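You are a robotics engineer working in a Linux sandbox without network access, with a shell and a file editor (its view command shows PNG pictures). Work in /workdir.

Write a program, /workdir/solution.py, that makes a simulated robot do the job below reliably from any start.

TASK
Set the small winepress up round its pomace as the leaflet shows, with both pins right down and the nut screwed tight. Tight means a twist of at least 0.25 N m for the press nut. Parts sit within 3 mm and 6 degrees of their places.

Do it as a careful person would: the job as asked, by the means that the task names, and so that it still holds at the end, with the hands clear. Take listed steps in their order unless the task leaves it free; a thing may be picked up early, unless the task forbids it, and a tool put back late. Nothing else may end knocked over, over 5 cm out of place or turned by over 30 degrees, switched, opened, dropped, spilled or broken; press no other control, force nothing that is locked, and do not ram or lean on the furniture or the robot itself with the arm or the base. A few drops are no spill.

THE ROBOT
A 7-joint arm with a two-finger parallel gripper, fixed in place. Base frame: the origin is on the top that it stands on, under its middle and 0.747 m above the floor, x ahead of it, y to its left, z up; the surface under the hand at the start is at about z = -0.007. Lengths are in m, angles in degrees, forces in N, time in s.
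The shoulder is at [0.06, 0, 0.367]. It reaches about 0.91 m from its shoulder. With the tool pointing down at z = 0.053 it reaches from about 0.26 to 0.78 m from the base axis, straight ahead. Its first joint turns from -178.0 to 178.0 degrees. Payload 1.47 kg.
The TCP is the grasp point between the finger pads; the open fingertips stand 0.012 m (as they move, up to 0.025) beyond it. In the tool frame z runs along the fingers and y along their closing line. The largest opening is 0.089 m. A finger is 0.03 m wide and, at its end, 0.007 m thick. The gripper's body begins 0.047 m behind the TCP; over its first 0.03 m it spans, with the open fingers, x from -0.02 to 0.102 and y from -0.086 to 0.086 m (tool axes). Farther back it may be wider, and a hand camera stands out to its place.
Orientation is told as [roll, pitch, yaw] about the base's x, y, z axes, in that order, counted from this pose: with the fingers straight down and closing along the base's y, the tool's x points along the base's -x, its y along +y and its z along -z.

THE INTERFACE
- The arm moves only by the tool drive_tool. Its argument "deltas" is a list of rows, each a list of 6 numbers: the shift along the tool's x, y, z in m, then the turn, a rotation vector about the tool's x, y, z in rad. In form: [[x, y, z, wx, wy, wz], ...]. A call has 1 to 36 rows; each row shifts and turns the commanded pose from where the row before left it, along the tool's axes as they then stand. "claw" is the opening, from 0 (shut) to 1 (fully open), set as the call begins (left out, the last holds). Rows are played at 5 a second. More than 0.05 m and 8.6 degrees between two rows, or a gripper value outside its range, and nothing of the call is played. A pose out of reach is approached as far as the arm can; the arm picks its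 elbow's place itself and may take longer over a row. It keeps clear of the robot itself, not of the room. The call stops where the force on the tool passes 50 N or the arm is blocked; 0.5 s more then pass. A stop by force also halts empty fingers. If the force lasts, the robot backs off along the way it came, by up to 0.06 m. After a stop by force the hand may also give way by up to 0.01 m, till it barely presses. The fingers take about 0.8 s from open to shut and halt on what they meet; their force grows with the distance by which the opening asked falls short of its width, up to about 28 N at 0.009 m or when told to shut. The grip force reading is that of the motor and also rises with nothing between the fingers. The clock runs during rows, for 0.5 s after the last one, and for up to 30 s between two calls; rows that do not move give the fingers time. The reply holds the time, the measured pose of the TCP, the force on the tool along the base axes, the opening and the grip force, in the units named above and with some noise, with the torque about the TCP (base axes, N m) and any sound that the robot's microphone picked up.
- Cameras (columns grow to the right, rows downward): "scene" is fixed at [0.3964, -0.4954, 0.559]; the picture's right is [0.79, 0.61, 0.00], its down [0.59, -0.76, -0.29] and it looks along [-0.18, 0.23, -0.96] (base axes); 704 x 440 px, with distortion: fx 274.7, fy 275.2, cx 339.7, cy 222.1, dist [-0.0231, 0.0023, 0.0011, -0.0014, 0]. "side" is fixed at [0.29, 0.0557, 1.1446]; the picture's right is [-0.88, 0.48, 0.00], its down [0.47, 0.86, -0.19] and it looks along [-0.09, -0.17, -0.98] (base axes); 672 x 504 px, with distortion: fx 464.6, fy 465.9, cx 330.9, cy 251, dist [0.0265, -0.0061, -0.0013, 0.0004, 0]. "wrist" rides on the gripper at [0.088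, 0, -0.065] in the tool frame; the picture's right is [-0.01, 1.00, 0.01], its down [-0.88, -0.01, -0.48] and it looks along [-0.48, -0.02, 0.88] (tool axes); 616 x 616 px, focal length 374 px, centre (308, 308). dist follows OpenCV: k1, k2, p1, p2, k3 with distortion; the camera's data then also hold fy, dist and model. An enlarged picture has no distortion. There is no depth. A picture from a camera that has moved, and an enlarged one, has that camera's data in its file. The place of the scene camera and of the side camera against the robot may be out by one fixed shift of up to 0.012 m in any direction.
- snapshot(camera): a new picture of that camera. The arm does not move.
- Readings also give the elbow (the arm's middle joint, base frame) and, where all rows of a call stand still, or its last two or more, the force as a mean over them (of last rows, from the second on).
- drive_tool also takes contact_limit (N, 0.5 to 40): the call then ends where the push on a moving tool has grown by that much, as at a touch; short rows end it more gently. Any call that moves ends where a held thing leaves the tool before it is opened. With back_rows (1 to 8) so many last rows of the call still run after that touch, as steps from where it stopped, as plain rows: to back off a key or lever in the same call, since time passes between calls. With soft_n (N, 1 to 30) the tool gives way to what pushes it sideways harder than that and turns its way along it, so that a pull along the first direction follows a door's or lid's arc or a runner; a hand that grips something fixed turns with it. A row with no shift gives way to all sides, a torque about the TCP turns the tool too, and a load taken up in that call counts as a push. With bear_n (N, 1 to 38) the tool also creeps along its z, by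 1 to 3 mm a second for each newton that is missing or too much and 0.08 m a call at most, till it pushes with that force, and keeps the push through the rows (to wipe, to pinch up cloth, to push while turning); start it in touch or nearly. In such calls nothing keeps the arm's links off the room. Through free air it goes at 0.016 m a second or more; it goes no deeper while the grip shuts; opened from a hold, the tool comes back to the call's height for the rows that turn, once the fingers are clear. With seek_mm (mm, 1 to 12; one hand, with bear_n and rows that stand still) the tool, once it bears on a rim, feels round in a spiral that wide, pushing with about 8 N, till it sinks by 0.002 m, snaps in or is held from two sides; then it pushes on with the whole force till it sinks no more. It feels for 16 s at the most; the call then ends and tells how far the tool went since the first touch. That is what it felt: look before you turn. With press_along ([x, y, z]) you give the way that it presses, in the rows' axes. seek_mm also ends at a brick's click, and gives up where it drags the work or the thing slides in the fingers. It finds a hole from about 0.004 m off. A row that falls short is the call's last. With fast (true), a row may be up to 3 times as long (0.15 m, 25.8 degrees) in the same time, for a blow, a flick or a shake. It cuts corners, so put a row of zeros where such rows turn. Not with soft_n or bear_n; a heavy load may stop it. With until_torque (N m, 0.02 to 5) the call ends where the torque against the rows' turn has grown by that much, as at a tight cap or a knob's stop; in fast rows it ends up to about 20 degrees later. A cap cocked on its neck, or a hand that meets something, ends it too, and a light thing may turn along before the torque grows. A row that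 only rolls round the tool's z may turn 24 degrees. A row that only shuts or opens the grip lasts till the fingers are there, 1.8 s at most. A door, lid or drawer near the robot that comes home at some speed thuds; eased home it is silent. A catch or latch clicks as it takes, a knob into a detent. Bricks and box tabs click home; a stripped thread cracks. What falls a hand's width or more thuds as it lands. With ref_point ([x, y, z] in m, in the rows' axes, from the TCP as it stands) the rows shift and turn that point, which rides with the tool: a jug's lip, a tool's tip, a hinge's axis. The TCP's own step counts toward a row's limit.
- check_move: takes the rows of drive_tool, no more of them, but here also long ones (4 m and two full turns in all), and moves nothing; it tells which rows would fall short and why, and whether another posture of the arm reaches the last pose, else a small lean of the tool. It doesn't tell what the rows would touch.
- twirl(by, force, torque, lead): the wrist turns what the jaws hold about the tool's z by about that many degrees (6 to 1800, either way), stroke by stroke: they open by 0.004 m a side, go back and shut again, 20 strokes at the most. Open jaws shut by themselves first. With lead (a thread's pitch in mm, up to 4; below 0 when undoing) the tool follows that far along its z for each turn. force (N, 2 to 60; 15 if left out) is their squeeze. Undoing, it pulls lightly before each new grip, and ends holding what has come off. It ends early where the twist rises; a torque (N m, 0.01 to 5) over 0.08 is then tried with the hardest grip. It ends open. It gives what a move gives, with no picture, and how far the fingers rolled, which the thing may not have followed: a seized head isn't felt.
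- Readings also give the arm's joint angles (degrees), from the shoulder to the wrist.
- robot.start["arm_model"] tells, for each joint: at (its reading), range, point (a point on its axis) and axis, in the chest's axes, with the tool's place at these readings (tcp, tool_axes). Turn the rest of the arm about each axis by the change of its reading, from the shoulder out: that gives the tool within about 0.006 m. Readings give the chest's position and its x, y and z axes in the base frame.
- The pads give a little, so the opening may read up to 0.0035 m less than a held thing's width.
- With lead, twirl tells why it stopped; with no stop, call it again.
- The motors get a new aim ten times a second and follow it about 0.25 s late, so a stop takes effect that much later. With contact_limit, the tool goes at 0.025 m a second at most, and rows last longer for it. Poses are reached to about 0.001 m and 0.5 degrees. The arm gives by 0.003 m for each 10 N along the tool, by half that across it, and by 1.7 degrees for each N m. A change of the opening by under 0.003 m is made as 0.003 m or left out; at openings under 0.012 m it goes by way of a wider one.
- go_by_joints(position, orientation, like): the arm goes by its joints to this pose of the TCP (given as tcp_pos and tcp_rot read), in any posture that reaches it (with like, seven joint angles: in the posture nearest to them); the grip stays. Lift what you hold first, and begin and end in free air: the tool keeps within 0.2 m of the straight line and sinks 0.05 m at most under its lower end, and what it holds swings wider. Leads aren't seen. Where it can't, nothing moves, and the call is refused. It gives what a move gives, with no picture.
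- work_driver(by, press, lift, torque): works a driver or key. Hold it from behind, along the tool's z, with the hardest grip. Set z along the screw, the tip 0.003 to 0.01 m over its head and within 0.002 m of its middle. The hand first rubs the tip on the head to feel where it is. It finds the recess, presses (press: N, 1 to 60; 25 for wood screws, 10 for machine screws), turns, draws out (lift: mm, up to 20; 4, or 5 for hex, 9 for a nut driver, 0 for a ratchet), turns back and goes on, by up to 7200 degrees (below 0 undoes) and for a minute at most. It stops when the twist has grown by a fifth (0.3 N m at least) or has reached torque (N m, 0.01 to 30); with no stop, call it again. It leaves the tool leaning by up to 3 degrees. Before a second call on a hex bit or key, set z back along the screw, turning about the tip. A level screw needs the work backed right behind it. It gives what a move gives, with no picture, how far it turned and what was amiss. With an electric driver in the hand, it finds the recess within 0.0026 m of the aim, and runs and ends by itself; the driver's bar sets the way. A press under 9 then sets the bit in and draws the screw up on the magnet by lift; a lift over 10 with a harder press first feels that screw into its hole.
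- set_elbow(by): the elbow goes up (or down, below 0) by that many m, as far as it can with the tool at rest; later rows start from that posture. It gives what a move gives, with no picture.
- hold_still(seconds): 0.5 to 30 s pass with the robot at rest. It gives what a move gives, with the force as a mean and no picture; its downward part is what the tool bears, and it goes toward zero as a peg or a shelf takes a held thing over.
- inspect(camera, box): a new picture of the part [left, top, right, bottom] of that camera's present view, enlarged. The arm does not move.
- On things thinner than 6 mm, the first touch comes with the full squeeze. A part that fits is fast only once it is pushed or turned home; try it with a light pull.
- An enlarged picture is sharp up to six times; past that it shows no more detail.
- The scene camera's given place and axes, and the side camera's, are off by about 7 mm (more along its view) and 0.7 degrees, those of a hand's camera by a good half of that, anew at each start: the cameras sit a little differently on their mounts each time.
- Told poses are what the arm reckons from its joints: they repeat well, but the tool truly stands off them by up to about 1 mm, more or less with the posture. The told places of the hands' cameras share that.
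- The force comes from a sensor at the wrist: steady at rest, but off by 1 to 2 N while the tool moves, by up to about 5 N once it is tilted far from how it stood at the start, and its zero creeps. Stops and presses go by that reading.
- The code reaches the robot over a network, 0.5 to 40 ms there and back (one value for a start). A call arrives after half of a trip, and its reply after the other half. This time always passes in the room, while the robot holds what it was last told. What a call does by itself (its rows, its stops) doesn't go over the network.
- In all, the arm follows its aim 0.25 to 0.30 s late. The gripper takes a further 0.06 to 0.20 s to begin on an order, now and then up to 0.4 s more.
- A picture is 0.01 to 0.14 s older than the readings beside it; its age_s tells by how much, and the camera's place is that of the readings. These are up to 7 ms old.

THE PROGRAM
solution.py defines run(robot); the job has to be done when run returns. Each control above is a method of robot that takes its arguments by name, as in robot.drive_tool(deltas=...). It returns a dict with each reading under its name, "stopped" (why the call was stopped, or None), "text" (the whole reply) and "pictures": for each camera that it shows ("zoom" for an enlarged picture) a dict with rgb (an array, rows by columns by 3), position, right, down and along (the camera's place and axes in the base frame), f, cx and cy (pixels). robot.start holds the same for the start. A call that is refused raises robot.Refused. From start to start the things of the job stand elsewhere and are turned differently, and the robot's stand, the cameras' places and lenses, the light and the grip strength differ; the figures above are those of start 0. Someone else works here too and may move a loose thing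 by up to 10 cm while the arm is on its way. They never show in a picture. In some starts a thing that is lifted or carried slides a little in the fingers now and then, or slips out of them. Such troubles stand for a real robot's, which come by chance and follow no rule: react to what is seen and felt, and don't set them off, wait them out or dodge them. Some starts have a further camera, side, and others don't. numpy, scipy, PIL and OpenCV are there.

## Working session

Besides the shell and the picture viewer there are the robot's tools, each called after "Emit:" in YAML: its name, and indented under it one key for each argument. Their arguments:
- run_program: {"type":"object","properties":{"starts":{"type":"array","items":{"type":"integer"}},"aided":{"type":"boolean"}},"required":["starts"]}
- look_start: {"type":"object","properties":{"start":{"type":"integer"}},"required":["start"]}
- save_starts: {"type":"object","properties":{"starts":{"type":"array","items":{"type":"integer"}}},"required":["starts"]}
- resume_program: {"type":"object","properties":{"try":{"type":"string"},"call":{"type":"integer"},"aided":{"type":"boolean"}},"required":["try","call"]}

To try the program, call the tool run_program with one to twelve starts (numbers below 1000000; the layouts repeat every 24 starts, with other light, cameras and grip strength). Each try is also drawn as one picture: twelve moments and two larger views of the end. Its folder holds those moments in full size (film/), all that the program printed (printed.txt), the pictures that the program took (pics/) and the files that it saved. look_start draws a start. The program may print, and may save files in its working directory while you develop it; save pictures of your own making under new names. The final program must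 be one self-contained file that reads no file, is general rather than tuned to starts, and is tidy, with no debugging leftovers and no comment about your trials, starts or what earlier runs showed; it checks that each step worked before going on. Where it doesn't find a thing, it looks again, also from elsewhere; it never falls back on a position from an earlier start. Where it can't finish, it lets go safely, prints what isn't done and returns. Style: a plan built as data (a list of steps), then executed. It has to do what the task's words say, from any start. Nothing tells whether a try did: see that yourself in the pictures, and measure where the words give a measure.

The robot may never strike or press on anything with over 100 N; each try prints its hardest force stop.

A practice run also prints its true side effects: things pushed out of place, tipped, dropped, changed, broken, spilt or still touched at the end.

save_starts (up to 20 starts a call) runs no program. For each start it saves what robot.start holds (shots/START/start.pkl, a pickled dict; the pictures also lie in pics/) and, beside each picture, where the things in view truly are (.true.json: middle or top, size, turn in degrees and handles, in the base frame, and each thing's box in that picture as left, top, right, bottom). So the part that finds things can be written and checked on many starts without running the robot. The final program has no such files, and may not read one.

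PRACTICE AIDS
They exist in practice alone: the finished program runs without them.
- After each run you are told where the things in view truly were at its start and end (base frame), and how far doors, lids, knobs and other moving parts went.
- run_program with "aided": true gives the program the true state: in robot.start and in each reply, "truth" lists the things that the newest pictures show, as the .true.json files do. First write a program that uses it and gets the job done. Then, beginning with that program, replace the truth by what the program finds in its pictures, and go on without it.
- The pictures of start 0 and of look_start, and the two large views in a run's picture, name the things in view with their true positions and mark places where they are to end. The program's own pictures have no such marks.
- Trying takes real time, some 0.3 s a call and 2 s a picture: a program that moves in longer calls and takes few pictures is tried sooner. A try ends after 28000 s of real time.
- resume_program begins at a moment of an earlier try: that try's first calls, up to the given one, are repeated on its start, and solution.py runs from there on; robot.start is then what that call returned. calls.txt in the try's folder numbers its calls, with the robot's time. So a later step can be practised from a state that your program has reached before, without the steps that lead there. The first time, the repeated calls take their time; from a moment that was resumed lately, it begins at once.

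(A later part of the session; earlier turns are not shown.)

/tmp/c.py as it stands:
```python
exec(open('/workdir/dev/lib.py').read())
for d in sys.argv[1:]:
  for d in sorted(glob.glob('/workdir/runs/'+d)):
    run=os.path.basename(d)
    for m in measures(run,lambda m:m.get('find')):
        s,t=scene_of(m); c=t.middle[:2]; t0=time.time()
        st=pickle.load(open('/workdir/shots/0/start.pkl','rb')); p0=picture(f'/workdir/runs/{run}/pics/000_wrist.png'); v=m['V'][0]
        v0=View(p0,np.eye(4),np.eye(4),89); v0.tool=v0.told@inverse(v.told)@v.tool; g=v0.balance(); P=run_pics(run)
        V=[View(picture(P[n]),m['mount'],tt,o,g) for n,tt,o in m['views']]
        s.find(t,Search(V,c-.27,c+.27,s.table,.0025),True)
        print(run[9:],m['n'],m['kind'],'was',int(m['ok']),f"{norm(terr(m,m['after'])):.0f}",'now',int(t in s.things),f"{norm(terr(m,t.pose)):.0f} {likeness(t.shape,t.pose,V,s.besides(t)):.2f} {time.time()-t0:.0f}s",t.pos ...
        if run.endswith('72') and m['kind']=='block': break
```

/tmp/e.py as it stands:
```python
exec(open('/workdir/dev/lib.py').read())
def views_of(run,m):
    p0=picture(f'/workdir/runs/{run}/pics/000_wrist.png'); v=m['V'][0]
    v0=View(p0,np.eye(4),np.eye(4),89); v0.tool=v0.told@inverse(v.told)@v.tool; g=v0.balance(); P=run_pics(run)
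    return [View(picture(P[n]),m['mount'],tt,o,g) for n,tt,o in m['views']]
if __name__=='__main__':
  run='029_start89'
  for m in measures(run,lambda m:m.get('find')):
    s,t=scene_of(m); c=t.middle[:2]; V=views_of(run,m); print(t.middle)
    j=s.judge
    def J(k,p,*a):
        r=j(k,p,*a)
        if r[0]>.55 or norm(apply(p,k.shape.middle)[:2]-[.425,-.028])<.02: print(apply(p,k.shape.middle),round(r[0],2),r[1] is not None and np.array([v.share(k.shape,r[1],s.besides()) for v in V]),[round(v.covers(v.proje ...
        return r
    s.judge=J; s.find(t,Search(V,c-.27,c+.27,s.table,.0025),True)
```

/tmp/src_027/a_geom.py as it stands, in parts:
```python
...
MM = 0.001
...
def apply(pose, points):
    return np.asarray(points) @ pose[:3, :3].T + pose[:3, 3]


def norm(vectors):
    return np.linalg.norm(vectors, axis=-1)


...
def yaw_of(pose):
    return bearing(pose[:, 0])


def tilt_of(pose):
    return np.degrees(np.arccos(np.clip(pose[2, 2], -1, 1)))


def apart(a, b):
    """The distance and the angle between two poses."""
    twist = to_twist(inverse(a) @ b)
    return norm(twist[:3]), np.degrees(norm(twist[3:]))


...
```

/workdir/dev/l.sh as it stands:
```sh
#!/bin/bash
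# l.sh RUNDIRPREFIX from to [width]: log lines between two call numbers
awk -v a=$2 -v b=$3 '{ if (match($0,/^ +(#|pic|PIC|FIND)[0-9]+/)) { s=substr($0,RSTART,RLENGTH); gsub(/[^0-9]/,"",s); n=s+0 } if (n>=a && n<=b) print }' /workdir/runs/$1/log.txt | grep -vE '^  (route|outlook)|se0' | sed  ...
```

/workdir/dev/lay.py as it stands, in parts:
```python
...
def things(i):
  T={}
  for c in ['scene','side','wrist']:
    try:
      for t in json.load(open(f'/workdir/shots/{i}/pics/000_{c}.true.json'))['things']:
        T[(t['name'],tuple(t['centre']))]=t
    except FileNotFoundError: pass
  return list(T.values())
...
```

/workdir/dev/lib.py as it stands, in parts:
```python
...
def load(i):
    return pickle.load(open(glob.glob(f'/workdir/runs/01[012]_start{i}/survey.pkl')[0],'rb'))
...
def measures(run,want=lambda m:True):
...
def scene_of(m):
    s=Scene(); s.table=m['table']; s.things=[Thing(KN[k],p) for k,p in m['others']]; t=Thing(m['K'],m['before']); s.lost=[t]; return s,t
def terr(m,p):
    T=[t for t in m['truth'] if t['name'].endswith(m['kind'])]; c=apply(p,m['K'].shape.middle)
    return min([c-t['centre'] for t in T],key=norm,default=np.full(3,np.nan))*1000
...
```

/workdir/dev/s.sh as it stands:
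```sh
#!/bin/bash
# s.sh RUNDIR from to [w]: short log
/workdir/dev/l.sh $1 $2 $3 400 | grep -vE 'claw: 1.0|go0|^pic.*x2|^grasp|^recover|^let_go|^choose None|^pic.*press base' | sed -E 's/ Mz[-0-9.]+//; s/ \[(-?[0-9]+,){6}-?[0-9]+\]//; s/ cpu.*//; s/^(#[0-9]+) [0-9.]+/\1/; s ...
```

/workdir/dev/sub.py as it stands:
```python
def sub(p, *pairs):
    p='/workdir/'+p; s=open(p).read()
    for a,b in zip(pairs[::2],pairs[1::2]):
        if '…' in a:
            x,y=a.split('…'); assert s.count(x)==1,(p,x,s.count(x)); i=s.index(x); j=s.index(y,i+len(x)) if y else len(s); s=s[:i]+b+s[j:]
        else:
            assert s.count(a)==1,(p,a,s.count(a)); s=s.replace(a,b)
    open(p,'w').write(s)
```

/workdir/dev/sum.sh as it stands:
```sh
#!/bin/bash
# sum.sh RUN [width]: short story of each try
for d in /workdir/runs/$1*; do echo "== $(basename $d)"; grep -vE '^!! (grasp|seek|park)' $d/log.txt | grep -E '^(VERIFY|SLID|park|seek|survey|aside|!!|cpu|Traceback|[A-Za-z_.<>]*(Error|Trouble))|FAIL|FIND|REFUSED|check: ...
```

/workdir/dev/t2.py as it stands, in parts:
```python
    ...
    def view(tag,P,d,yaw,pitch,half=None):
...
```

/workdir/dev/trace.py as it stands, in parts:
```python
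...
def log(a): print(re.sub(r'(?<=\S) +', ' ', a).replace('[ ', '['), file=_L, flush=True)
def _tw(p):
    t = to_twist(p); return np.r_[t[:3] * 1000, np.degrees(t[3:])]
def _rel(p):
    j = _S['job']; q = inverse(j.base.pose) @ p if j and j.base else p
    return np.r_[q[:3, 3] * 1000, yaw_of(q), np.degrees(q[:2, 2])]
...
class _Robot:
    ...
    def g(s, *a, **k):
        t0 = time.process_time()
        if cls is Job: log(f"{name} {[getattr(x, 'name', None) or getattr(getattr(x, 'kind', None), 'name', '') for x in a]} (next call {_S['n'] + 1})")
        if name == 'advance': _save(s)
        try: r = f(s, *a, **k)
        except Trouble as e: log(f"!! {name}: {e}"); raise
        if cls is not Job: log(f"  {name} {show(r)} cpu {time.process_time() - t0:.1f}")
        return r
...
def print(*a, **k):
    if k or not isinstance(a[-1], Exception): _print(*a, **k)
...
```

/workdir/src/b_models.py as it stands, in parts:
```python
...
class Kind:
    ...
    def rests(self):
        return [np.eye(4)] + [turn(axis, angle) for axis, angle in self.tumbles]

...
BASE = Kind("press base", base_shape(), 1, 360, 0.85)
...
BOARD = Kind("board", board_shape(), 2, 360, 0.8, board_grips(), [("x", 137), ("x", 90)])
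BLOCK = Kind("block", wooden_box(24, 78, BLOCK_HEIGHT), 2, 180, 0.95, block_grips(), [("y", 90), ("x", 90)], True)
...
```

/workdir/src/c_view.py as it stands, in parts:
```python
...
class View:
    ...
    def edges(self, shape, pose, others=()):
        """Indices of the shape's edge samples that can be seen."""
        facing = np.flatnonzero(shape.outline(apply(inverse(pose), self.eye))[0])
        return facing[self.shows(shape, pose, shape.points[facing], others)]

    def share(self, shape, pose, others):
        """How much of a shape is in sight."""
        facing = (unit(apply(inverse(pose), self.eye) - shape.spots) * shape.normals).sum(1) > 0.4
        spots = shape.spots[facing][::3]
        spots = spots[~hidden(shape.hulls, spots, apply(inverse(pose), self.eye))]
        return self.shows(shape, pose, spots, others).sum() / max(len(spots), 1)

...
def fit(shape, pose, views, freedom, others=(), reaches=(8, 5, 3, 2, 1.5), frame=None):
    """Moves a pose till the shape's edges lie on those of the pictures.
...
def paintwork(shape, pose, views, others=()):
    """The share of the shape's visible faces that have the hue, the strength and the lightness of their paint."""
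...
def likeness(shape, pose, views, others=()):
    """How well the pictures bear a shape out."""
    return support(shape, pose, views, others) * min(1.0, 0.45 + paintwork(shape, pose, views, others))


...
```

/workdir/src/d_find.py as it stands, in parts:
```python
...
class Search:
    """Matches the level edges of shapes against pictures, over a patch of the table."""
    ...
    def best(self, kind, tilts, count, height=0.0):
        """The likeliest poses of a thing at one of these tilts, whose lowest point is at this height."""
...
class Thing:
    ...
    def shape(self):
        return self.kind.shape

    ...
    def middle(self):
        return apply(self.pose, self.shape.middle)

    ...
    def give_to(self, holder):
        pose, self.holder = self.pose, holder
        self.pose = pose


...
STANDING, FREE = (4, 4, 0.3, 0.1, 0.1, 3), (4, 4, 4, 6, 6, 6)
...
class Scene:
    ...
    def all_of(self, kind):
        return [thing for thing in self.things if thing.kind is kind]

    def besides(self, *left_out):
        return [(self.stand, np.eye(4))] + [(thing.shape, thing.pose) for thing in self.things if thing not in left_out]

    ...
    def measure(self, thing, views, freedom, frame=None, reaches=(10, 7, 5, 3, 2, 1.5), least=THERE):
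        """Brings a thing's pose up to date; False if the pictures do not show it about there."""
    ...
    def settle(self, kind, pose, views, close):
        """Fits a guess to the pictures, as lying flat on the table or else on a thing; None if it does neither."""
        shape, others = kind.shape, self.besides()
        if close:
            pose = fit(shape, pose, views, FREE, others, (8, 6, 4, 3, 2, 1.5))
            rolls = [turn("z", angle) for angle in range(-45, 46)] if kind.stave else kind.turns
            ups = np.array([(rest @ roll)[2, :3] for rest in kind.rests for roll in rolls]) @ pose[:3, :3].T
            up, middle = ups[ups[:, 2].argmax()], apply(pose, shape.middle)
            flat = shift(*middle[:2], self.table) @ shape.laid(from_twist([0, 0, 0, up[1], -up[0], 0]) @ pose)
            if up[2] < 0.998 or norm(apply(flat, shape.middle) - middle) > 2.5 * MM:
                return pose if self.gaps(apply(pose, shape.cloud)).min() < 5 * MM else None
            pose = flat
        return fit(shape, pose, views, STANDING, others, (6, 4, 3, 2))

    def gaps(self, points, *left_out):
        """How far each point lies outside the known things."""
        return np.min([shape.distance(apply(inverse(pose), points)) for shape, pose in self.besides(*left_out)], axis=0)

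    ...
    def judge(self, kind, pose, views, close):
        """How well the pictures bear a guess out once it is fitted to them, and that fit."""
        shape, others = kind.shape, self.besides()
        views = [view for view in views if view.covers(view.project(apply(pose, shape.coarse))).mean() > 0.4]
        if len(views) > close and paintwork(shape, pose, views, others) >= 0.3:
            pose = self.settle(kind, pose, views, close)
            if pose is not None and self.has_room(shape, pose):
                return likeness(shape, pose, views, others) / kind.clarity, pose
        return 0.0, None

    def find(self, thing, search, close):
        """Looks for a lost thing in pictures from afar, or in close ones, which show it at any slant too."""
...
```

```bash
cd /workdir && cat > /tmp/f.py <<'E'
__name__='x'; exec(open('/tmp/e.py').read())
run='029_start89'
for m in measures(run,lambda m:m.get('find')):
    s,t=scene_of(m); c=t.middle[:2]; V=views_of(run,m); S=Search(V,c-.27,c+.27,s.table,.0025)
    p=S.best(BOARD,BOARD.rests[:1],30)[0]; W=V[2:]; print(apply(p,BOARD.shape.middle)*1000,yaw_of(p),paintwork(BOARD.shape,p,W,s.besides()))
    q=fit(BOARD.shape,p,W,FREE,s.besides(),(8,6,4,3,2,1.5)); print(apply(q,BOARD.shape.middle)*1000,(q[2,3]-s.table)*1000,tilt_of(q),likeness(BOARD.shape,q,W,s.besides()),[v.eye for v in W])
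    q=fit(BOARD.shape,p,W,STANDING,s.besides(),(6,4,3,2)); print(apply(q,BOARD.shape.middle)*1000,likeness(BOARD.shape,q,W,s.besides()))
    print([len(v.edges(BOARD.shape,m['after'],s.besides())) for v in V])
for d in sorted(glob.glob('/workdir/runs/02[3-9]_start*')):
    for m in measures(os.path.basename(d),lambda m:m.get('find') and m['ok']):
        sh=sum(v.share(m['K'].shape,m['after'],m['O']) for v in m['V'])
        if sh<1.7: print(d[-11:],m['n'],m['kind'],round(sh,2),round(m['like'],2),round(norm(terr(m,m['after']))))
E
OMP_NUM_THREADS=1 python3 /tmp/f.py
```

```text
[423.72 -27.55  16.51] -164.11764705882354 1.0
[424.64 -27.43  17.66] -0.8099785113395794 3.9405792782936118 0.8360548843395189 [array([0.37, 0.02, 0.37]), array([0.49, 0.05, 0.34])]
[425.1  -28.28  16.59] 0.7804877487272045
[0, 0, 26, 0]
029_start89 291 board 0.0 0.85 164
```

```bash
cd /workdir && python3 - <<'E'
exec(open('/workdir/dev/sub.py').read())
sub('src/d_find.py',
'''            if up[2] < 0.998 or norm(apply(flat, shape.middle) - middle) > 2.5 * MM:
                return pose if self.gaps(apply(pose, shape.cloud)).min() < 5 * MM else None
''','''            propped = up[2] < 0.998 or norm(apply(flat, shape.middle) - middle) > 2.5 * MM
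            if propped and self.gaps(apply(pose, shape.cloud)).min() < 5 * MM:
                return pose
            if up[2] < 0.96 or norm(apply(flat, shape.middle) - middle) > 10 * MM:
                return None
''',
'''                return likeness(shape, pose, views, others) / kind.clarity, pose
''','''                in_sight = sum(view.share(shape, pose, others) for view in views)
                return min(1.0, in_sight / 0.4) * likeness(shape, pose, views, others) / kind.clarity, pose
''')
E
awk 'length>120' src/*.py; dev/build.sh dev/trace.py; sed -i 's/^        print(run\[9:\]/        if int(m["ok"])!=int(t in s.things) or norm(terr(m,t.pose))>3 or norm(terr(m,m["after"]))>3: print(run[9:]/' /tmp/c.py; OMP_NUM_THREADS=1 timeout 570 python3 /tmp/c.py '029_*' '028_*' '025_*'
```

```text
89 291 board was 1 164 now 1 1 0.78 3s 
84 81 pin block was 1 5 now 1 5 0.66 2s 
86 188 pin was 1 3 now 1 3 0.79 0s 
```

Emit:
run_program:
  starts: [99,100,101,102,103,104,105,106,107]
  aided: true

```text
start 99: the program ran to its end; ended at 926 s after 529 calls; force stops 0; side effects: none; picture: runs/030_start99/film.png
truly, at the start (base frame, m): press base middle [0.323, -0.071, 0.101], turned -100.0 degrees; cage half middle [0.448, 0.159, 0.047], turned -110.0 degrees; cage half middle [0.353, -0.277, 0.047], turned -154.0 degrees; locking pin middle [0.398, -0.442, 0.056], turned -104.0 degrees; locking pin middle [0.444, -0.432, 0.056], turned -97.0 degrees; half-moon board middle [0.293, 0.187, 0.014], turned -138.0 degrees; press block middle [0.503, 0.448, 0.009], turned -86.0 degrees; half-moon board middle [0.168, -0.414, 0.014], turned -171.0 degrees; press block middle [0.334, 0.311, 0.009], turned 170.0 degrees; pressure plate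 middle [0.081, -0.214, 0.006], turned 61.0 degrees; press nut middle [0.123, 0.268, 0.007], turned 97.0 degrees; apple juice bottle middle [0.665, 0.427, 0.147], turned -138.0 degrees
truly, at the end (base frame, m): press base middle [0.323, -0.071, 0.101], turned -100.0 degrees; cage half middle [0.28, -0.063, 0.092], turned -100.0 degrees; cage half middle [0.342, -0.075, 0.092], turned 80.0 degrees; locking pin middle [0.297, -0.153, 0.099], turned 70.0 degrees; locking pin middle [0.326, 0.015, 0.099], turned -54.0 degrees; half-moon board middle [0.341, -0.075, 0.134], turned 80.0 degrees; press block middle [0.308, -0.097, 0.145], turned -100.0 degrees; half-moon board middle [0.283, -0.064, 0.134], turned -99.0 degrees; press block middle [0.316, -0.041, 0.145], turned -99.0 degrees; pressure plate middle [0.311, -0.069, 0.176], turned 144.0 degrees; press nut middle [0.311, -0.069, 0.205], turned -33.0 degrees; leaflet middle [0.662, -0.093, 0.124], turned -81.0 degrees
The press is set up and its nut is tight.

start 100: the program ran to its end; ended at 1110 s after 681 calls; force stops 0; side effects: none; picture: runs/030_start100/film.png
truly, at the start (base frame, m): press base middle [0.324, -0.03, 0.102], turned -80.0 degrees; cage half middle [0.439, 0.282, 0.048], turned -175.0 degrees; cage half middle [0.507, -0.361, 0.048], turned 15.0 degrees; locking pin middle [0.284, -0.393, 0.057], turned -140.0 degrees; locking pin middle [0.317, -0.433, 0.057], turned -95.0 degrees; half-moon board middle [0.158, 0.138, 0.015], turned -85.0 degrees; press block middle [0.3, 0.337, 0.01], turned -62.0 degrees; half-moon board middle [0.072, -0.255, 0.015], turned -167.0 degrees; press block middle [0.416, 0.392, 0.01], turned 179.0 degrees;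 pressure plate middle [0.257, -0.242, 0.007], turned -84.0 degrees; press nut middle [0.16, 0.265, 0.008], turned 38.0 degrees; leaflet middle [0.564, -0.071, 0.125], turned -92.0 degrees; pin block middle [0.301, -0.413, 0.013], turned -50.0 degrees
truly, at the end (base frame, m): press base middle [0.324, -0.03, 0.102], turned -80.0 degrees; cage half middle [0.28, -0.037, 0.093], turned -80.0 degrees; cage half middle [0.342, -0.027, 0.093], turned 99.0 degrees; locking pin middle [0.298, 0.053, 0.1], turned -80.0 degrees; locking pin middle [0.326, -0.115, 0.1], turned -20.0 degrees; half-moon board middle [0.283, -0.036, 0.135], turned -79.0 degrees; press block middle [0.317, -0.06, 0.146], turned 100.0 degrees; half-moon board middle [0.341, -0.027, 0.135], turned 100.0 degrees; press block middle [0.306, -0.002, 0.146], turned -80.0 degrees; pressure plate middle [0.312, -0.032, 0.177], turned -4.0 degrees; press nut middle [0.312, -0.032, 0.206], turned -11.0 degrees; leaflet middle [0.564, -0.071, 0.125], turned -92.0 degrees
The press is set up and its nut is tight.

start 101: the program ran to its end; ended at 866 s after 497 calls; force stops 0; side effects: none; picture: runs/030_start101/film.png
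truly, at the start (base frame, m): press base middle [0.329, -0.22, 0.108], turned -77.0 degrees; cage half middle [0.389, 0.119, 0.054], turned 2.0 degrees; cage half middle [0.372, -0.474, 0.054], turned -61.0 degrees; locking pin middle [0.213, -0.663, 0.063], turned -82.0 degrees; locking pin middle [0.264, -0.658, 0.063], turned -53.0 degrees; half-moon board middle [0.352, -0.012, 0.021], turned 133.0 degrees; press block middle [0.172, 0.303, 0.016], turned -119.0 degrees; half-moon board middle [0.18, 0.112, 0.021], turned -133.0 degrees; press block middle [0.413, 0.253, 0.016], turned -139.0 degrees; pressure plate middle [0.018, -0.403, 0.013], turned -166.0 degrees; press nut middle [0.178, -0.523, 0.014], turned -120.0 degrees; leaflet middle [0.654, -0.199, 0.131], turned -81.0 degrees
truly, at the end (base frame, m): press base middle [0.329, -0.22, 0.108], turned -77.0 degrees; cage half middle [0.347, -0.215, 0.099], turned 103.0 degrees; cage half middle [0.286, -0.23, 0.099], turned -76.0 degrees; locking pin middle [0.337, -0.305, 0.106], turned -166.0 degrees; locking pin middle [0.296, -0.14, 0.106], turned 43.0 degrees; half-moon board middle [0.346, -0.217, 0.141], turned 103.0 degrees; press block middle [0.324, -0.252, 0.152], turned 103.0 degrees; half-moon board middle [0.288, -0.229, 0.141], turned -77.0 degrees; press block middle [0.311, -0.196, 0.152], turned -76.0 degrees; pressure plate middle [0.317, -0.223, 0.183], turned -112.0 degrees; press nut middle [0.317, -0.223, 0.212], turned 170.0 degrees
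The press is set up and its nut is tight.

start 102: the program ran to its end; ended at 1032 s after 587 calls; force stops 0; side effects: none; picture: runs/030_start102/film.png
truly, at the start (base frame, m): press base middle [0.446, -0.095, 0.106], turned -48.0 degrees; cage half middle [0.327, 0.173, 0.052], turned -23.0 degrees; cage half middle [0.706, -0.156, 0.052], turned -52.0 degrees; locking pin middle [0.836, -0.289, 0.061], turned -39.0 degrees; locking pin middle [0.868, -0.25, 0.061], turned -39.0 degrees; half-moon board middle [0.213, 0.18, 0.019], turned -57.0 degrees; press block middle [0.444, 0.241, 0.014], turned -177.0 degrees; half-moon board middle [0.582, -0.438, 0.019], turned 76.0 degrees; press block middle [0.17, 0.309, 0.014], turned -176.0 degrees; pressure plate middle [0.506, -0.276, 0.011], turned 46.0 degrees; press nut middle [0.234, -0.003, 0.012], turned 111.0 degrees; leaflet middle [0.733, 0.182, 0.129], turned -62.0 degrees
truly, at the end (base frame, m): press base middle [0.446, -0.095, 0.106], turned -48.0 degrees; cage half middle [0.46, -0.083, 0.097], turned 132.0 degrees; cage half middle [0.413, -0.126, 0.097], turned -48.0 degrees; locking pin middle [0.494, -0.168, 0.104], turned 133.0 degrees; locking pin middle [0.38, -0.04, 0.104], turned -107.0 degrees; half-moon board middle [0.458, -0.084, 0.139], turned 132.0 degrees; press block middle [0.458, -0.124, 0.149], turned -43.0 degrees; half-moon board middle [0.414, -0.123, 0.139], turned -48.0 degrees; press block middle [0.416, -0.084, 0.15], turned -43.0 degrees; pressure plate middle [0.437, -0.104, 0.18], turned 66.0 degrees; press nut middle [0.436, -0.104, 0.209], turned 109.0 degrees
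The press is set up and its nut is tight.

start 103: the program ran to its end; ended at 935 s after 555 calls; force stops 0; side effects: none; picture: runs/030_start103/film.png
truly, at the start (base frame, m): press base middle [0.284, 0.018, 0.101], turned -68.0 degrees; cage half middle [0.352, 0.346, 0.047], turned -121.0 degrees; cage half middle [0.423, -0.265, 0.047], turned 112.0 degrees; locking pin middle [0.303, -0.436, 0.056], turned -99.0 degrees; locking pin middle [0.355, -0.446, 0.056], turned -135.0 degrees; half-moon board middle [0.26, -0.297, 0.014], turned 107.0 degrees; press block middle [0.053, 0.448, 0.009], turned -1.0 degrees; half-moon board middle [0.326, 0.19, 0.014], turned -178.0 degrees; press block middle [0.301, 0.517, 0.009], turned 63.0 degrees; pressure plate middle [0.121, -0.217, 0.006], turned -93.0 degrees; press nut middle [0.101, 0.297, 0.007], turned -96.0 degrees
truly, at the end (base frame, m): press base middle [0.284, 0.018, 0.101], turned -68.0 degrees; cage half middle [0.243, 0.0, 0.092], turned -68.0 degrees; cage half middle [0.302, 0.024, 0.092], turned 111.0 degrees; locking pin middle [0.241, 0.091, 0.099], turned 172.0 degrees; locking pin middle [0.304, -0.066, 0.099], turned -17.0 degrees; half-moon board middle [0.246, 0.003, 0.134], turned -68.0 degrees; press block middle [0.284, -0.013, 0.144], turned -68.0 degrees; half-moon board middle [0.3, 0.024, 0.134], turned 112.0 degrees; press block middle [0.262, 0.04, 0.145], turned -68.0 degrees; pressure plate middle [0.273, 0.013, 0.175], turned 42.0 degrees; press nut middle [0.272, 0.014, 0.204], turned 176.0 degrees
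The press is set up and its nut is tight.

start 104: the program ran to its end; ended at 1198 s after 684 calls; force stops 0; side effects: none; picture: runs/030_start104/film.png
truly, at the start (base frame, m): press base middle [0.29, -0.138, 0.102], turned -85.0 degrees; cage half middle [0.449, 0.155, 0.048], turned 5.0 degrees; cage half middle [0.439, -0.447, 0.048], turned -15.0 degrees; locking pin middle [0.389, -0.553, 0.058], turned -93.0 degrees; locking pin middle [0.439, -0.564, 0.058], turned -58.0 degrees; half-moon board middle [0.286, -0.374, 0.016], turned 169.0 degrees; press block middle [0.332, 0.386, 0.01], turned -51.0 degrees; half-moon board middle [0.178, 0.207, 0.016], turned -139.0 degrees; press block middle [0.296, 0.191, 0.01], turned -40.0 degrees; pressure plate middle [0.1, -0.323, 0.007], turned -5.0 degrees; press nut middle [0.239, 0.085, 0.008], turned -111.0 degrees; apple juice bottle middle [0.768, 0.282, 0.148], turned -80.0 degrees
truly, at the end (base frame, m): press base middle [0.29, -0.138, 0.102], turned -85.0 degrees; cage half middle [0.246, -0.142, 0.093], turned -84.0 degrees; cage half middle [0.309, -0.136, 0.093], turned 95.0 degrees; locking pin middle [0.286, -0.223, 0.1], turned 14.0 degrees; locking pin middle [0.269, -0.054, 0.1], turned -158.0 degrees; half-moon board middle [0.307, -0.137, 0.136], turned 96.0 degrees; press block middle [0.28, -0.168, 0.146], turned -86.0 degrees; half-moon board middle [0.248, -0.142, 0.136], turned -85.0 degrees; press block middle [0.276, -0.112, 0.146], turned -84.0 degrees; pressure plate middle [0.278, -0.139, 0.177], turned 16.0 degrees; press nut middle [0.277, -0.139, 0.206], turned 75.0 degrees
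The press is set up and its nut is tight.

start 105: the program ran to its end; ended at 879 s after 510 calls; force stops 0; side effects: none; picture: runs/030_start105/film.png
truly, at the start (base frame, m): press base middle [0.29, -0.355, 0.101], turned -92.0 degrees; cage half middle [0.355, -0.131, 0.047], turned -75.0 degrees; cage half middle [0.425, -0.592, 0.047], turned 84.0 degrees; locking pin middle [0.331, -0.779, 0.057], turned -83.0 degrees; locking pin middle [0.383, -0.779, 0.057], turned -142.0 degrees; half-moon board middle [0.227, -0.155, 0.015], turned -84.0 degrees; press block middle [0.313, 0.082, 0.009], turned -165.0 degrees; half-moon board middle [0.204, 0.013, 0.015], turned -40.0 degrees; press block middle [0.524, 0.124, 0.009], turned -11.0 degrees; pressure plate middle [0.198, -0.524, 0.006], turned -104.0 degrees; press nut middle [0.163, -0.697, 0.007], turned 135.0 degrees; leaflet middle [0.605, -0.409, 0.125], turned -86.0 degrees
truly, at the end (base frame, m): press base middle [0.291, -0.356, 0.101], turned -92.0 degrees; cage half middle [0.31, -0.355, 0.092], turned 89.0 degrees; cage half middle [0.247, -0.353, 0.092], turned -91.0 degrees; locking pin middle [0.276, -0.438, 0.099], turned 46.0 degrees; locking pin middle [0.281, -0.269, 0.099], turned 153.0 degrees; half-moon board middle [0.249, -0.355, 0.135], turned -92.0 degrees; press block middle [0.279, -0.326, 0.145], turned -92.0 degrees; half-moon board middle [0.307, -0.357, 0.135], turned 88.0 degrees; press block middle [0.277, -0.385, 0.145], turned -92.0 degrees; pressure plate middle [0.279, -0.355, 0.176], turned 151.0 degrees; press nut middle [0.278, -0.355, 0.205], turned -119.0 degrees; leaflet middle [0.605, -0.409, 0.125], turned -86.0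 degrees
The press is set up and its nut is tight.

start 106: the program ran to its end; ended at 938 s after 553 calls; force stops 0; side effects: none; picture: runs/030_start106/film.png
truly, at the start (base frame, m): press base middle [0.442, 0.058, 0.106], turned -27.0 degrees; cage half middle [0.315, 0.279, 0.052], turned 13.0 degrees; cage half middle [0.692, -0.067, 0.052], turned 106.0 degrees; locking pin middle [0.843, -0.169, 0.061], turned -39.0 degrees; locking pin middle [0.844, -0.122, 0.061], turned -2.0 degrees; half-moon board middle [0.197, 0.027, 0.019], turned -52.0 degrees; press block middle [0.178, 0.338, 0.014], turned 163.0 degrees; half-moon board middle [0.027, 0.266, 0.019], turned -140.0 degrees; press block middle [0.153, 0.469, 0.014], turned 44.0 degrees; pressure plate middle [0.53, -0.131, 0.011], turned 128.0 degrees; press nut middle [0.497, -0.299, 0.012], turned 29.0 degrees; leaflet middle [0.629, 0.346, 0.13], turned -41.0 degrees; apple juice bottle middle [0.357, 0.631, 0.152], turned -52.0 degrees
truly, at the end (base frame, m): press base middle [0.443, 0.058, 0.106], turned -27.0 degrees; cage half middle [0.422, 0.018, 0.097], turned -27.0 degrees; cage half middle [0.451, 0.075, 0.097], turned 153.0 degrees; locking pin middle [0.361, 0.084, 0.104], turned -78.0 degrees; locking pin middle [0.512, 0.009, 0.104], turned -176.0 degrees; half-moon board middle [0.451, 0.074, 0.139], turned 153.0 degrees; press block middle [0.462, 0.034, 0.15], turned 153.0 degrees; half-moon board middle [0.425, 0.022, 0.139], turned -27.0 degrees; press block middle [0.411, 0.061, 0.15], turned 154.0 degrees; pressure plate middle [0.438, 0.047, 0.181], turned 100.0 degrees; press nut middle [0.437, 0.047, 0.21], turned -52.0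 degrees
The press is set up and its nut is tight.

start 107: the program ran to its end; ended at 886 s after 509 calls; force stops 0; side effects: none; picture: runs/030_start107/film.png
truly, at the start (base frame, m): press base middle [0.349, -0.293, 0.099], turned -87.0 degrees; cage half middle [0.496, 0.052, 0.045], turned 26.0 degrees; cage half middle [0.399, -0.552, 0.045], turned -154.0 degrees; locking pin middle [0.336, -0.723, 0.055], turned -74.0 degrees; locking pin middle [0.386, -0.711, 0.055], turned -108.0 degrees; half-moon board middle [0.339, -0.029, 0.013], turned -65.0 degrees; press block middle [0.453, 0.174, 0.007], turned -42.0 degrees; half-moon board middle [0.225, -0.5, 0.013], turned -102.0 degrees; press block middle [0.269, 0.132, 0.007], turned 39.0 degrees; pressure plate middle [0.098, -0.474, 0.004], turned -112.0 degrees; press nut middle [0.118, -0.212, 0.005], turned -106.0 degrees
truly, at the end (base frame, m): press base middle [0.349, -0.293, 0.099], turned -87.0 degrees; cage half middle [0.305, -0.296, 0.09], turned -87.0 degrees; cage half middle [0.368, -0.292, 0.09], turned 93.0 degrees; locking pin middle [0.341, -0.379, 0.098], turned 56.0 degrees; locking pin middle [0.332, -0.21, 0.098], turned -135.0 degrees; half-moon board middle [0.364, -0.292, 0.133], turned 93.0 degrees; press block middle [0.335, -0.264, 0.143], turned 93.0 degrees; half-moon board middle [0.307, -0.295, 0.133], turned -88.0 degrees; press block middle [0.338, -0.322, 0.143], turned -88.0 degrees; pressure plate middle [0.337, -0.294, 0.174], turned 122.0 degrees; press nut middle [0.336, -0.293, 0.203], turned -110.0 degrees; leaflet middle [0.636, -0.266, 0.123], turned -84.0 degrees
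The press is set up and its nut is tight.
```

```bash
cd /workdir; dev/sum.sh 030 80 40 | sed 's/SLID[0-9]* [a-z ]* [0-9]mm [0-9]deg[^;]*; //g; s/survey@2; //; s/the held thing left the tool/LEFT/g; s/V nut[^E]*//' | cut -c1-500; grep " block " runs/030_start102/log.txt | grep -v "pin block" | tail -12 | cut -c1-150; grep "until_torque" runs/030_start102/log.txt | tail -1 | cut -c1-160;  grep -A14 "until_torque" runs/030_start102/log.txt | tail -14 | grep -o "Mz[-0-9.]*" | tr '\n' ' '
```

```text
== 030_start100
#178 LEFT; !! fingers do not hold the pin; seek ['pin']@188; FIND196 pin True 0.91; PIC296x1 board FAIL 0.06; !! board is not where it was; PIC311x2 board FAIL 0.03; FIND317 board True 0.86; #439 LEFT; !! fingers do not hold the block; seek ['block']@446; FIND454 block True 0.98; V block 3.1/0.4 NO n7@493; END 0.7 1.3 1.8 1.0 1.3 0.3 0.5 2.7 0.4 0.4; 
== 030_start101
END 1.2 0.4 1.2 1.7 0.9 0.5 2.1 0.7 0.3 0.3; 
== 030_start102
!! cage half has slid too far in the fingers; aside ['cage half', '']@98; park@98; seek ['cage half']@122; FIND131 cage half True 0.85; PIC273x1 board FAIL 0.00; !! board is not where it was; PIC286x2 board FAIL 0.01; FIND292 board True 0.82; END 1.2 1.2 1.5 0.3 0.7 0.8 2.7/5deg 2.4/5deg 1.2 1.4; 
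== 030_start103
#379 go_by_joints REFUSED it found no way there; nothing moved; END 1.4 1.3 1.2 0.6 1.2 0.4 1.5 0.7 1.2 1.3; 
== 030_start104
#21 out of reach,approached as far as the arm can: row 1 (row 1: the arm would m; !! survey: the arm was stopped; !! recover: the arm was stopped; survey@22; V half 2.0/0.4 NO n0@97; !! fingers met something; PIC388x2 block FAIL 0.02; FIND393 block True 0.81; park@447; #470 heard: thud | LEFT; !! fingers do not hold the block; FIND488 block True 0.86; END 0.4 0.5 1.3 1.2 1.1 1.1 1.0 1.2 0.5 0.6; 
== 030_start105
V board 2.9/1.3 NO n4@230; END 1.7 1.5 2.6 1.7 1.1 1.5 1.7 1.5 0.7 0.8; 
== 030_start106
#50 LEFT; !! fingers do not hold the cage half; FIND59 cage half True 0.87; END 0.9 0.9 1.6 1.3 0.9 1.8 0.3 2.0 0.7 0.4; 
== 030_start107
#364 LEFT; !! fingers do not hold the plate; FIND376 plate True 0.96; END 0.8 0.5 1.1 1.6 2.2 1.0 1.7 0.4 0.6 0.8; 
== 030_start99
END 0.9 0.6 1.2 0.6 1.6 1.4 2.3 0.5 0.4 0.4; 
  pic410x2 block 0.91 d=[1.2 0.4 0.2 0.1 0.2 0.0] at[-29.0 -0.5 136.2 -180.0 -0.2 0.1] err[0.2 -0.5 0.7] yaw0.1 tilt 0.3/0
VERIFY block 1.1/0.1 n7@410
  pic419x2 block 0.93 d=[-0.3 -0.1 0.1 -0.0 -0.0 0.0] at[-251.4 236.5 0.1 50.6 0.1 0.0] err[0.2 0.2 0.4] yaw-0.3 tilt 0.0/0
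  pic421x1 block 0.98 d=[-0.2 0.1 0.2 -0.0 0.0 -0.0] at[-251.2 236.6 0.3 -129.4 0.1 0.0] err[0.4 0.1 0.6] yaw-0.3 tilt 0.0/0
  PIC426x1 block (held) 0.96 d=[-1.5 -0.1 0.3 0.2 1.5 0.3] at[-251.2 236.8 20.2 -129.7 0.9 1.3] err[0.9 0.4 0.5] yaw0.4 tilt 1.5/0
  PIC433x1 block (held) 0.97 d=[1.2 0.2 -0.0 -0.4 -3.2 -0.4] at[38.4 -1.1 191.0 0.5 3.2 0.3] err[-0.5 0.5 0.6] yaw0.6 tilt 3.1/1
SLID433 block 1mm 3deg 0.97 e[-0.9 0.4 0.3]
  pic436x1 block (held) 0.93 d=[-0.0 -0.2 0.4 0.2 0.0 0.2] at[27.1 0.5 169.7 0.2 0.1 -0.5] err[-0.4 0.6 0.3] yaw0.3 tilt 0.5/2
  pic439x1 block (held) 0.94 d=[0.6 0.0 -0.4 -0.3 -0.3 -0.2] at[29.0 -0.3 141.8 0.4 -0.0 0.1] err[-0.3 -0.2 0.4] yaw0.5 tilt 0.1/2
  pic452x2 block 0.89 d=[0.7 -0.3 0.0 -0.2 -0.2 0.2] at[28.9 -0.6 136.0 0.2 -0.2 0.2] err[0.6 -0.4 0.6] yaw0.5 tilt 0.4/0
  pic452x2 block 0.88 d=[0.4 -0.1 -0.3 0.1 -0.3 -0.0] at[-29.4 -0.3 135.7 180.0 0.1 0.2] err[-0.3 -0.1 0.2] yaw0.2 tilt 0.2/0
VERIFY block 1.1/0.2 n8@452
 #571 1013.2 dr32 {until_torque: 0.15} T[0.4 -0.2 226.1 107.3 0.4 -0.1] F[-0.3,-0.6,0.3] Mz-0.01 o69.8 g0 [40,-10,-55,142,-12,45,-66] stopped in row 6: the torq
Mz-0.01 Mz-0.01 Mz0.2 Mz0.29 Mz0.35 Mz0.4 Mz0.48 Mz-0.01 Mz-0.01 Mz-0.01 Mz-0.01 
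```

```bash
cd /workdir && cat > /tmp/g.py <<'E'
import pickle,sys
f=open(f'/workdir/runs/{sys.argv[1]}/measures.pkl','rb'); last=None
while True:
    try: m=pickle.load(f)
    except EOFError: break
    n=m['views'][-1][0]
    if n<int(sys.argv[2]): continue
    s=[(t['name'][6:9],[round(c*1000) for c in t['centre']],t['yaw'],t['tilt']) for t in m['truth'] if t['name'] in('press block','pressure plate')]
    if s!=last: print(n,str(s).replace(', ',' ').replace("'",'').replace('.0',''))
    last=s
E
python3 /tmp/g.py 030_start102 450; dev/s.sh 030_start102 474 497 150; grep -B3 -m1 "out of reach" runs/030_start104/log.txt | cut -c1-420
```

```text
452 [(blo [455 -125 150] -48 0) (blo [417 -82 150] -48 0) (re  [506 -276 11] 46 0)]
465 [(blo [455 -125 150] -48 0) (blo [417 -82 150] -48 0) (re  [505 -276 32] 46 0)]
468 [(blo [455 -125 150] -48 0) (blo [417 -82 150] -48 0) (re  [435 -104 254] 59 0)]
471 [(blo [455 -125 150] -48 0) (blo [417 -82 150] -48 0) (re  [437 -104 233] 60 0)]
479 [(blo [458 -124 150] -43 0) (blo [416 -84 150] -43 0) (re  [437 -104 181] 66 0)]
508 [(blo [458 -124 150] -43 0) (blo [416 -84 150] -43 0) (re  [436 -104 181] 66 0)]
587 [(blo [458 -124 149] -43 0) (blo [416 -84 150] -43 0) (re  [437 -104 180] 66 0)]
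PIC479x2 pin 0.64 d=[-0.2 0.2 0 0 0 0] at[-84.8 0.3 48.0 180.0 -0.1 0.2] err[0.8 -0.1 0.8] yaw59.2 tilt 0.3/0
PIC479x2 pin 0.68 d=[0 -0.1 -0.1 0 0 0] at[85.5 -0.2 47.9 0.1 0.2 0.1] err[1.0 1.1 1.1] yaw-0.7 tilt 0.1/0
VERIFY plate 0.1/0.1 n9@479
advance ['nut']
choose cost 17.1 g7 w31 pick[-4 178 31 -65 35 0] put[-16 400 239 -32 35 0]
pic492x1 nut 0.89 d=[-0.4 -0.8 0.1 0 0 0.1] at[-211.4 -83.8 0 -21.2 0.1 0] err[-0.5 0 0.1] yaw0.1 tilt 0/0
#494 dr10 {cl4} T[-201.5 -87.5 34.3 -21.5 30.8 -11.9] F[-0.1,-0.8,0.2] o41.3 g0 
#495 dr1 {claw: 0} T[-201.5 -87.5 34.3 -21.5 30.8 -11.9] F[-0.2,-1.1,0.5] o30.4 g28 
#496 dr4 {cl12} H[-211.6 -83.8 19.6 -21.2 0 0.1] F[-0.5,-1.0,-1.9] o30.4 g28 
pic497x1 nut (held) 0.97 d=[0 0 -0.4 -0.1 -0.4 -0.1] at[-211.5 -83.9 19.9 -21.0 0.4 0] err[0.4 0 1.0] yaw0.2 tilt 0.3/0
 #16 20.6 dr7 T[-205.9 -440.2 497.6 -73.4 -7.8 24.7] F[-0.2,0.1,-0.1] Mz0.03 o89.0 g0 
 #18 22.8 dr7 T[-419.2 -453.3 497.8 -99.9 4.5 25.3] F[-0.6,0.2,-0.1] Mz0.06 o89.0 g0 
 #20 28.1 dr16 T[0.4 -0.2 453.6 -166.6 0.0 -0.1] F[-0.1,-0.1,0.0] Mz0.0 o89.0 g0 [-54,-44,14,132,10,91,123] 
 #21 28.9 dr5 T[0.6 0.0 450.1 -166.5 0.0 -0.1] F[-0.2,-0.1,0.2] Mz-0.01 o89.0 g0 out of reach,approached as far as the arm can: row 1 (row 1: the arm would meet the robots body; short by 0.026 m and 0.0 degrees)
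```

```bash
cd /workdir && dev/s.sh 030_start102 465 475 170 | grep -v "press base\|outlook"; grep -A3 "^let_go" runs/030_start102/log.txt | grep "#47[3-6]" | cut -c1-150; grep -h "plate (held)" runs/030_start10[0-7]/log.txt | awk '{print $14}' | tr '\n' ' '
```

```text
pic465x1 plate (held) 0.94 d=[0.2 -0.5 -0.3 0.2 -0.3 0.7] at[173.5 -64.9 21.3 -12.7 -0.2 -0.3] err[0.3 0.1 1.1] yaw73.5 tilt 0.4/0
#466 dr16 H[-0.5 -0.7 244.3 0.3 -0.2 0.1] F[0,-0.6,-4.3] o31.2 g28 
#467 dr1 {cl3} H[-0.4 -0.9 244.1 0.2 -0.2 0.1] F[-0.2,-0.8,-4.5] o31.2 g28 
pic468x1 plate (held) 0.95 d=[0 0 -0.1 -0.1 0.2 0.8] at[-0.5 -1.0 244.2 -0.6 0 0.2] err[0.5 0.2 1.7] yaw72.6 tilt 0.2/0
#469 dr4 {cl6} H[-0.2 -0.1 245.4 0.4 0.1 0.2] F[-0.5,-0.6,-4.5] o31.2 g28 
#470 dr6 {cl3} H[-0.1 0.3 223.3 0.4 0.1 0.3] F[-0.3,-0.7,-4.1] o31.2 g28 
pic471x1 plate (held) 0.96 d=[0.1 -0.3 -0.1 0.1 -0.1 0.4] at[0.2 0.2 223.5 -0.1 0 0.2] err[-0.2 0.5 2.0] yaw72.2 tilt 0.2/0
#472 dr36 {cl3} H[0.4 0.4 170.9 0.4 -0.1 0.2] F[0.1,-0.6,-2.8] o30.4 g28 
#473 dr4 {cl3} H[0.1 0.2 170.9 0.4 -0.1 0.2] F[-0.4,-0.5,-2.3] o30.4 g28 row 3: touch
 #474 769.9 dr1 {claw: 0.46} T[-0.2 0.7 204.4 -102.6 0.0 0.1] F[-0.4,-0.6,0.1] Mz-0.01 o41.3 g0 
 #475 771.6 dr6 T[-0.0 0.9 264.9 -102.6 0.0 0.1] F[-0.4,-0.9,0.1] Mz-0.01 o41.3 g0 
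-85.9 0.2 0.4 -58.7 -0.1 0.1 -12.7 -0.6 -0.1 -141.1 0.2 0.4 -20.7 0.6 0.3 106.4 0.2 0.3 27.1 -0.1 0.2 -137.9 147.7 0.3 0.8 
```

```bash
cd /workdir && grep -H "END" runs/0{2[5-9],30}_start*/log.txt | grep -E "/[0-9]{1,2}deg" | cut -c6-130; python3 - <<'E'
import glob,re,pickle
R=[]
for f in sorted(glob.glob('/workdir/runs/0[23][0-9]_start*/log.txt')):
    if f[14:17]<'022': continue
    t=open(f).read(); i=t.rfind("advance ['plate']")
    if i<0: continue
    seg=t[i:t.find('let_go',i)]; o=[float(x) for x in re.findall(r' o([\d.]+) g[123]\d',seg)]
    m=None; F=open(f.replace('log.txt','measures.pkl'),'rb'); T={}
    while True:
        try: m=pickle.load(F)
        except EOFError: break
        B=[x for x in m['truth'] if x['name']=='press base']; b=[x['yaw'] for x in m['truth'] if x['name']=='press block']
        if B and len(b)==2: T=[(y-B[0]['yaw']+90)%180-90 for y in b]
    if o and T: R.append((o[0],o[-1],sum(T)/2))
print(' '.join(f"{a-30:.1f}>{b-30:.1f}:{c:g}" for a,b,c in sorted(R)))
E
```

```text
027_start72/log.txt:cpu 316 END 1.9 2.1 1.5 2.3 1.3 1.2 420.9/51deg 541.9/35deg 335.6 354.1
027_start75/log.txt:cpu 195 END 1.0 396.9/9deg 275.3 278.6 301.1/38deg 384.2/71deg 548.0/14deg 400.2/90deg 347.8 473.5
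027_start81/log.txt:cpu 120 END 2.8 0.7 1.5 7.7/10deg 2.3 1.1 0.8 0.7 0.7 0.8
029_start89/log.txt:cpu 132 END 1.7 0.7 1.6 2.0 267.1/88deg 1.2 277.9/82deg 364.9/84deg 310.4 403.6
030_start102/log.txt:cpu 128 END 1.2 1.2 1.5 0.3 0.7 0.8 2.7/5deg 2.4/5deg 1.2 1.4
0.4>0.4:-1 0.4>0.4:-0.5 0.4>0.4:0 0.4>0.4:0 0.4>0.4:0.5 0.5>0.5:-0.5 0.7>0.4:-0.5 0.7>0.5:0 0.7>0.5:0 0.8>0.4:-1 0.8>0.4:0 0.8>0.4:0.5 0.8>0.4:0.5 0.9>0.3:-1 0.9>0.3:0 1.2>0.4:-0.5 1.2>0.4:0 1.2>0.4:0 1.2>0.4:0 1.2>0.4:0.5 1.2>0.4:5 1.2>0.8:0 1.2>0.8:0 1.2>1.2:-0.5 1.2>1.2:0 1.2>1.2:0.5 1.2>1.2:0.5 1.3>0.2:0 1.3>0.3:0 1.3>1.3:-1 1.3>1.3:0 1.4>0.4:1 1.4>1.4:-0.5 1.5>1.5:-0.5 1.5>1.5:-0.5 1.5>1.5:0 1.6>1.3:-0.5 1.6>1.6:-1 1.6>1.6:-1 1.6>1.6:-1 1.6>1.6:0 1.6>1.6:0 1.6>1.6:0 1.6>1.6:0.5 1.6>1.6:0.5 1.6>1.6:0.5 1.6>1.6:1 1.7>0.4:0 1.7>1.7:-0.5 1.7>1.7:-0.5 1.7>1.7:0 1.7>1.7:0.5 1.9>1.7:-1 1.9>1.9:-1 1.9>1.9:-0.5 1.9>1.9:0 1.9>1.9:0 2.0>1.6:0.5 2.0>1.7:0.5 2.0>2.0:-0.5 2.0>2.0:-0.5 2.0>2.0:0 2.0>2.0:0 2.0>2.0:0 2.0>2.0:0 2.0>2.0:0.5 2.0>2.0:0.5 2.0>2.0:0.5 2.1>2.1:-1 2.1>2.1:0 2.1>2.1:0.5 2.1>2.1:1
```

```bash
cd /workdir && python3 - <<'E'
import glob,re
Z=[]
for f in sorted(glob.glob('/workdir/runs/0[23][0-9]_start*/log.txt')):
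    if f[14:17]<'022': continue
    t=open(f).read(); i=t.rfind("advance ['plate']")
    if i<0: continue
    seg=t[i:t.find('let_go',i)]; L=re.findall(r'H\[\S+ \S+ (\S+) .*? F\[.*?,.*?,(.*?)\].*? o([\d.]+) g[123]\d',seg)
    if L: Z.append(float(L[-1][0]))
    if L and float(L[0][2])-float(L[-1][2])>.45:
        k=max(range(1,len(L)),key=lambda k:float(L[k-1][2])-float(L[k][2])); print(f[23:-8],L[k-1],L[k],len(L)-k)
print(sorted(Z)[:6],sorted(Z)[-12:])
E
```

```text
40 ('20.1', '-4.7', '31.2') ('255.9', '-4.6', '30.4') 8
41 ('20.2', '-4.4', '31.3') ('234.2', '-4.2', '30.2') 9
48 ('185.0', '-4.9', '31.7') ('246.5', '-5.1', '30.4') 9
50 ('19.6', '-4.9', '31.2') ('214.8', '-5.3', '30.4') 9
102 ('223.3', '-4.1', '31.2') ('170.9', '-2.8', '30.4') 2
[169.6, 169.6, 169.6, 169.6, 169.7, 169.7] [170.5, 170.5, 170.5, 170.6, 170.6, 170.6, 170.6, 170.8, 170.8, 170.9, 171.0, 171.8]
```

```bash
cd /workdir && cat > /tmp/h.py <<'E'
__name__='x'; exec(open('/tmp/e.py').read())
R=[]
for d in sorted(glob.glob('/workdir/runs/02[6-9]_start*')+glob.glob('/workdir/runs/030_start*')):
    run=os.path.basename(d)
    for m in measures(run,lambda m:m['kind']=='plate' and len(m['views'])==2 and m['after'][2,3]>.15 and not m.get('find')):
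        s,t=scene_of(m); t.pose=m['after']; s.things.append(t); V=views_of(run,m); B=s.all_of(BASE)[0]
        for b in s.all_of(BLOCK):
            b.give_to(B); p0=b.pose; sh=sum(v.share(b.shape,b.pose,s.besides(b)) for v in V); ok=s.measure(b,V,b.freedom); m2=dict(m,kind='block',K=BLOCK)
            tt=min([x for x in m['truth'] if x['name']=='press block'],key=lambda x:norm(x['centre']-b.middle))
            R.append((run[9:],sh,ok,likeness(b.shape,b.pose,V,s.besides(b)),norm(terr(m2,b.pose)[:2]),(yaw_of(b.pose)-tt['yaw']+90)%180-90,apart(p0,b.pose)[0]*1000,apart(p0,b.pose)[1]))
        break
A=np.array([r[1:] for r in R],float); print(len(A)); print(np.percentile(A,[0,10,50,90,100],axis=0))
for r in R:
    if r[0]=='102' or not r[2] or r[6]>1.5: print(r[0],np.array(r[1:],float))
E
OMP_NUM_THREADS=1 python3 /tmp/h.py
```

```text
82
[[ 0.    1.    0.6   0.13 -0.85  0.02  0.03]
 [ 0.    1.    0.76  0.32 -0.45  0.25  0.07]
 [ 0.05  1.    0.86  0.82 -0.04  0.58  0.17]
 [ 0.09  1.    0.91  1.56  0.49  1.3   0.56]
 [ 0.15  1.    0.93  2.4   0.96  3.12  4.47]]
64 [0.03 1.   0.8  1.51 0.49 2.19 0.1 ]
68 [ 0.    1.    0.71  2.4  -0.16  2.1   0.19]
75 [ 0.03  1.    0.84  0.4  -0.05  1.82  0.11]
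102 [ 0.06  1.    0.75  1.21 -0.85  3.12  3.69]
102 [ 0.06  1.    0.81  1.4  -0.35  1.42  4.47]
104 [ 0.06  1.    0.9   0.51 -0.7   1.85  0.17]
```

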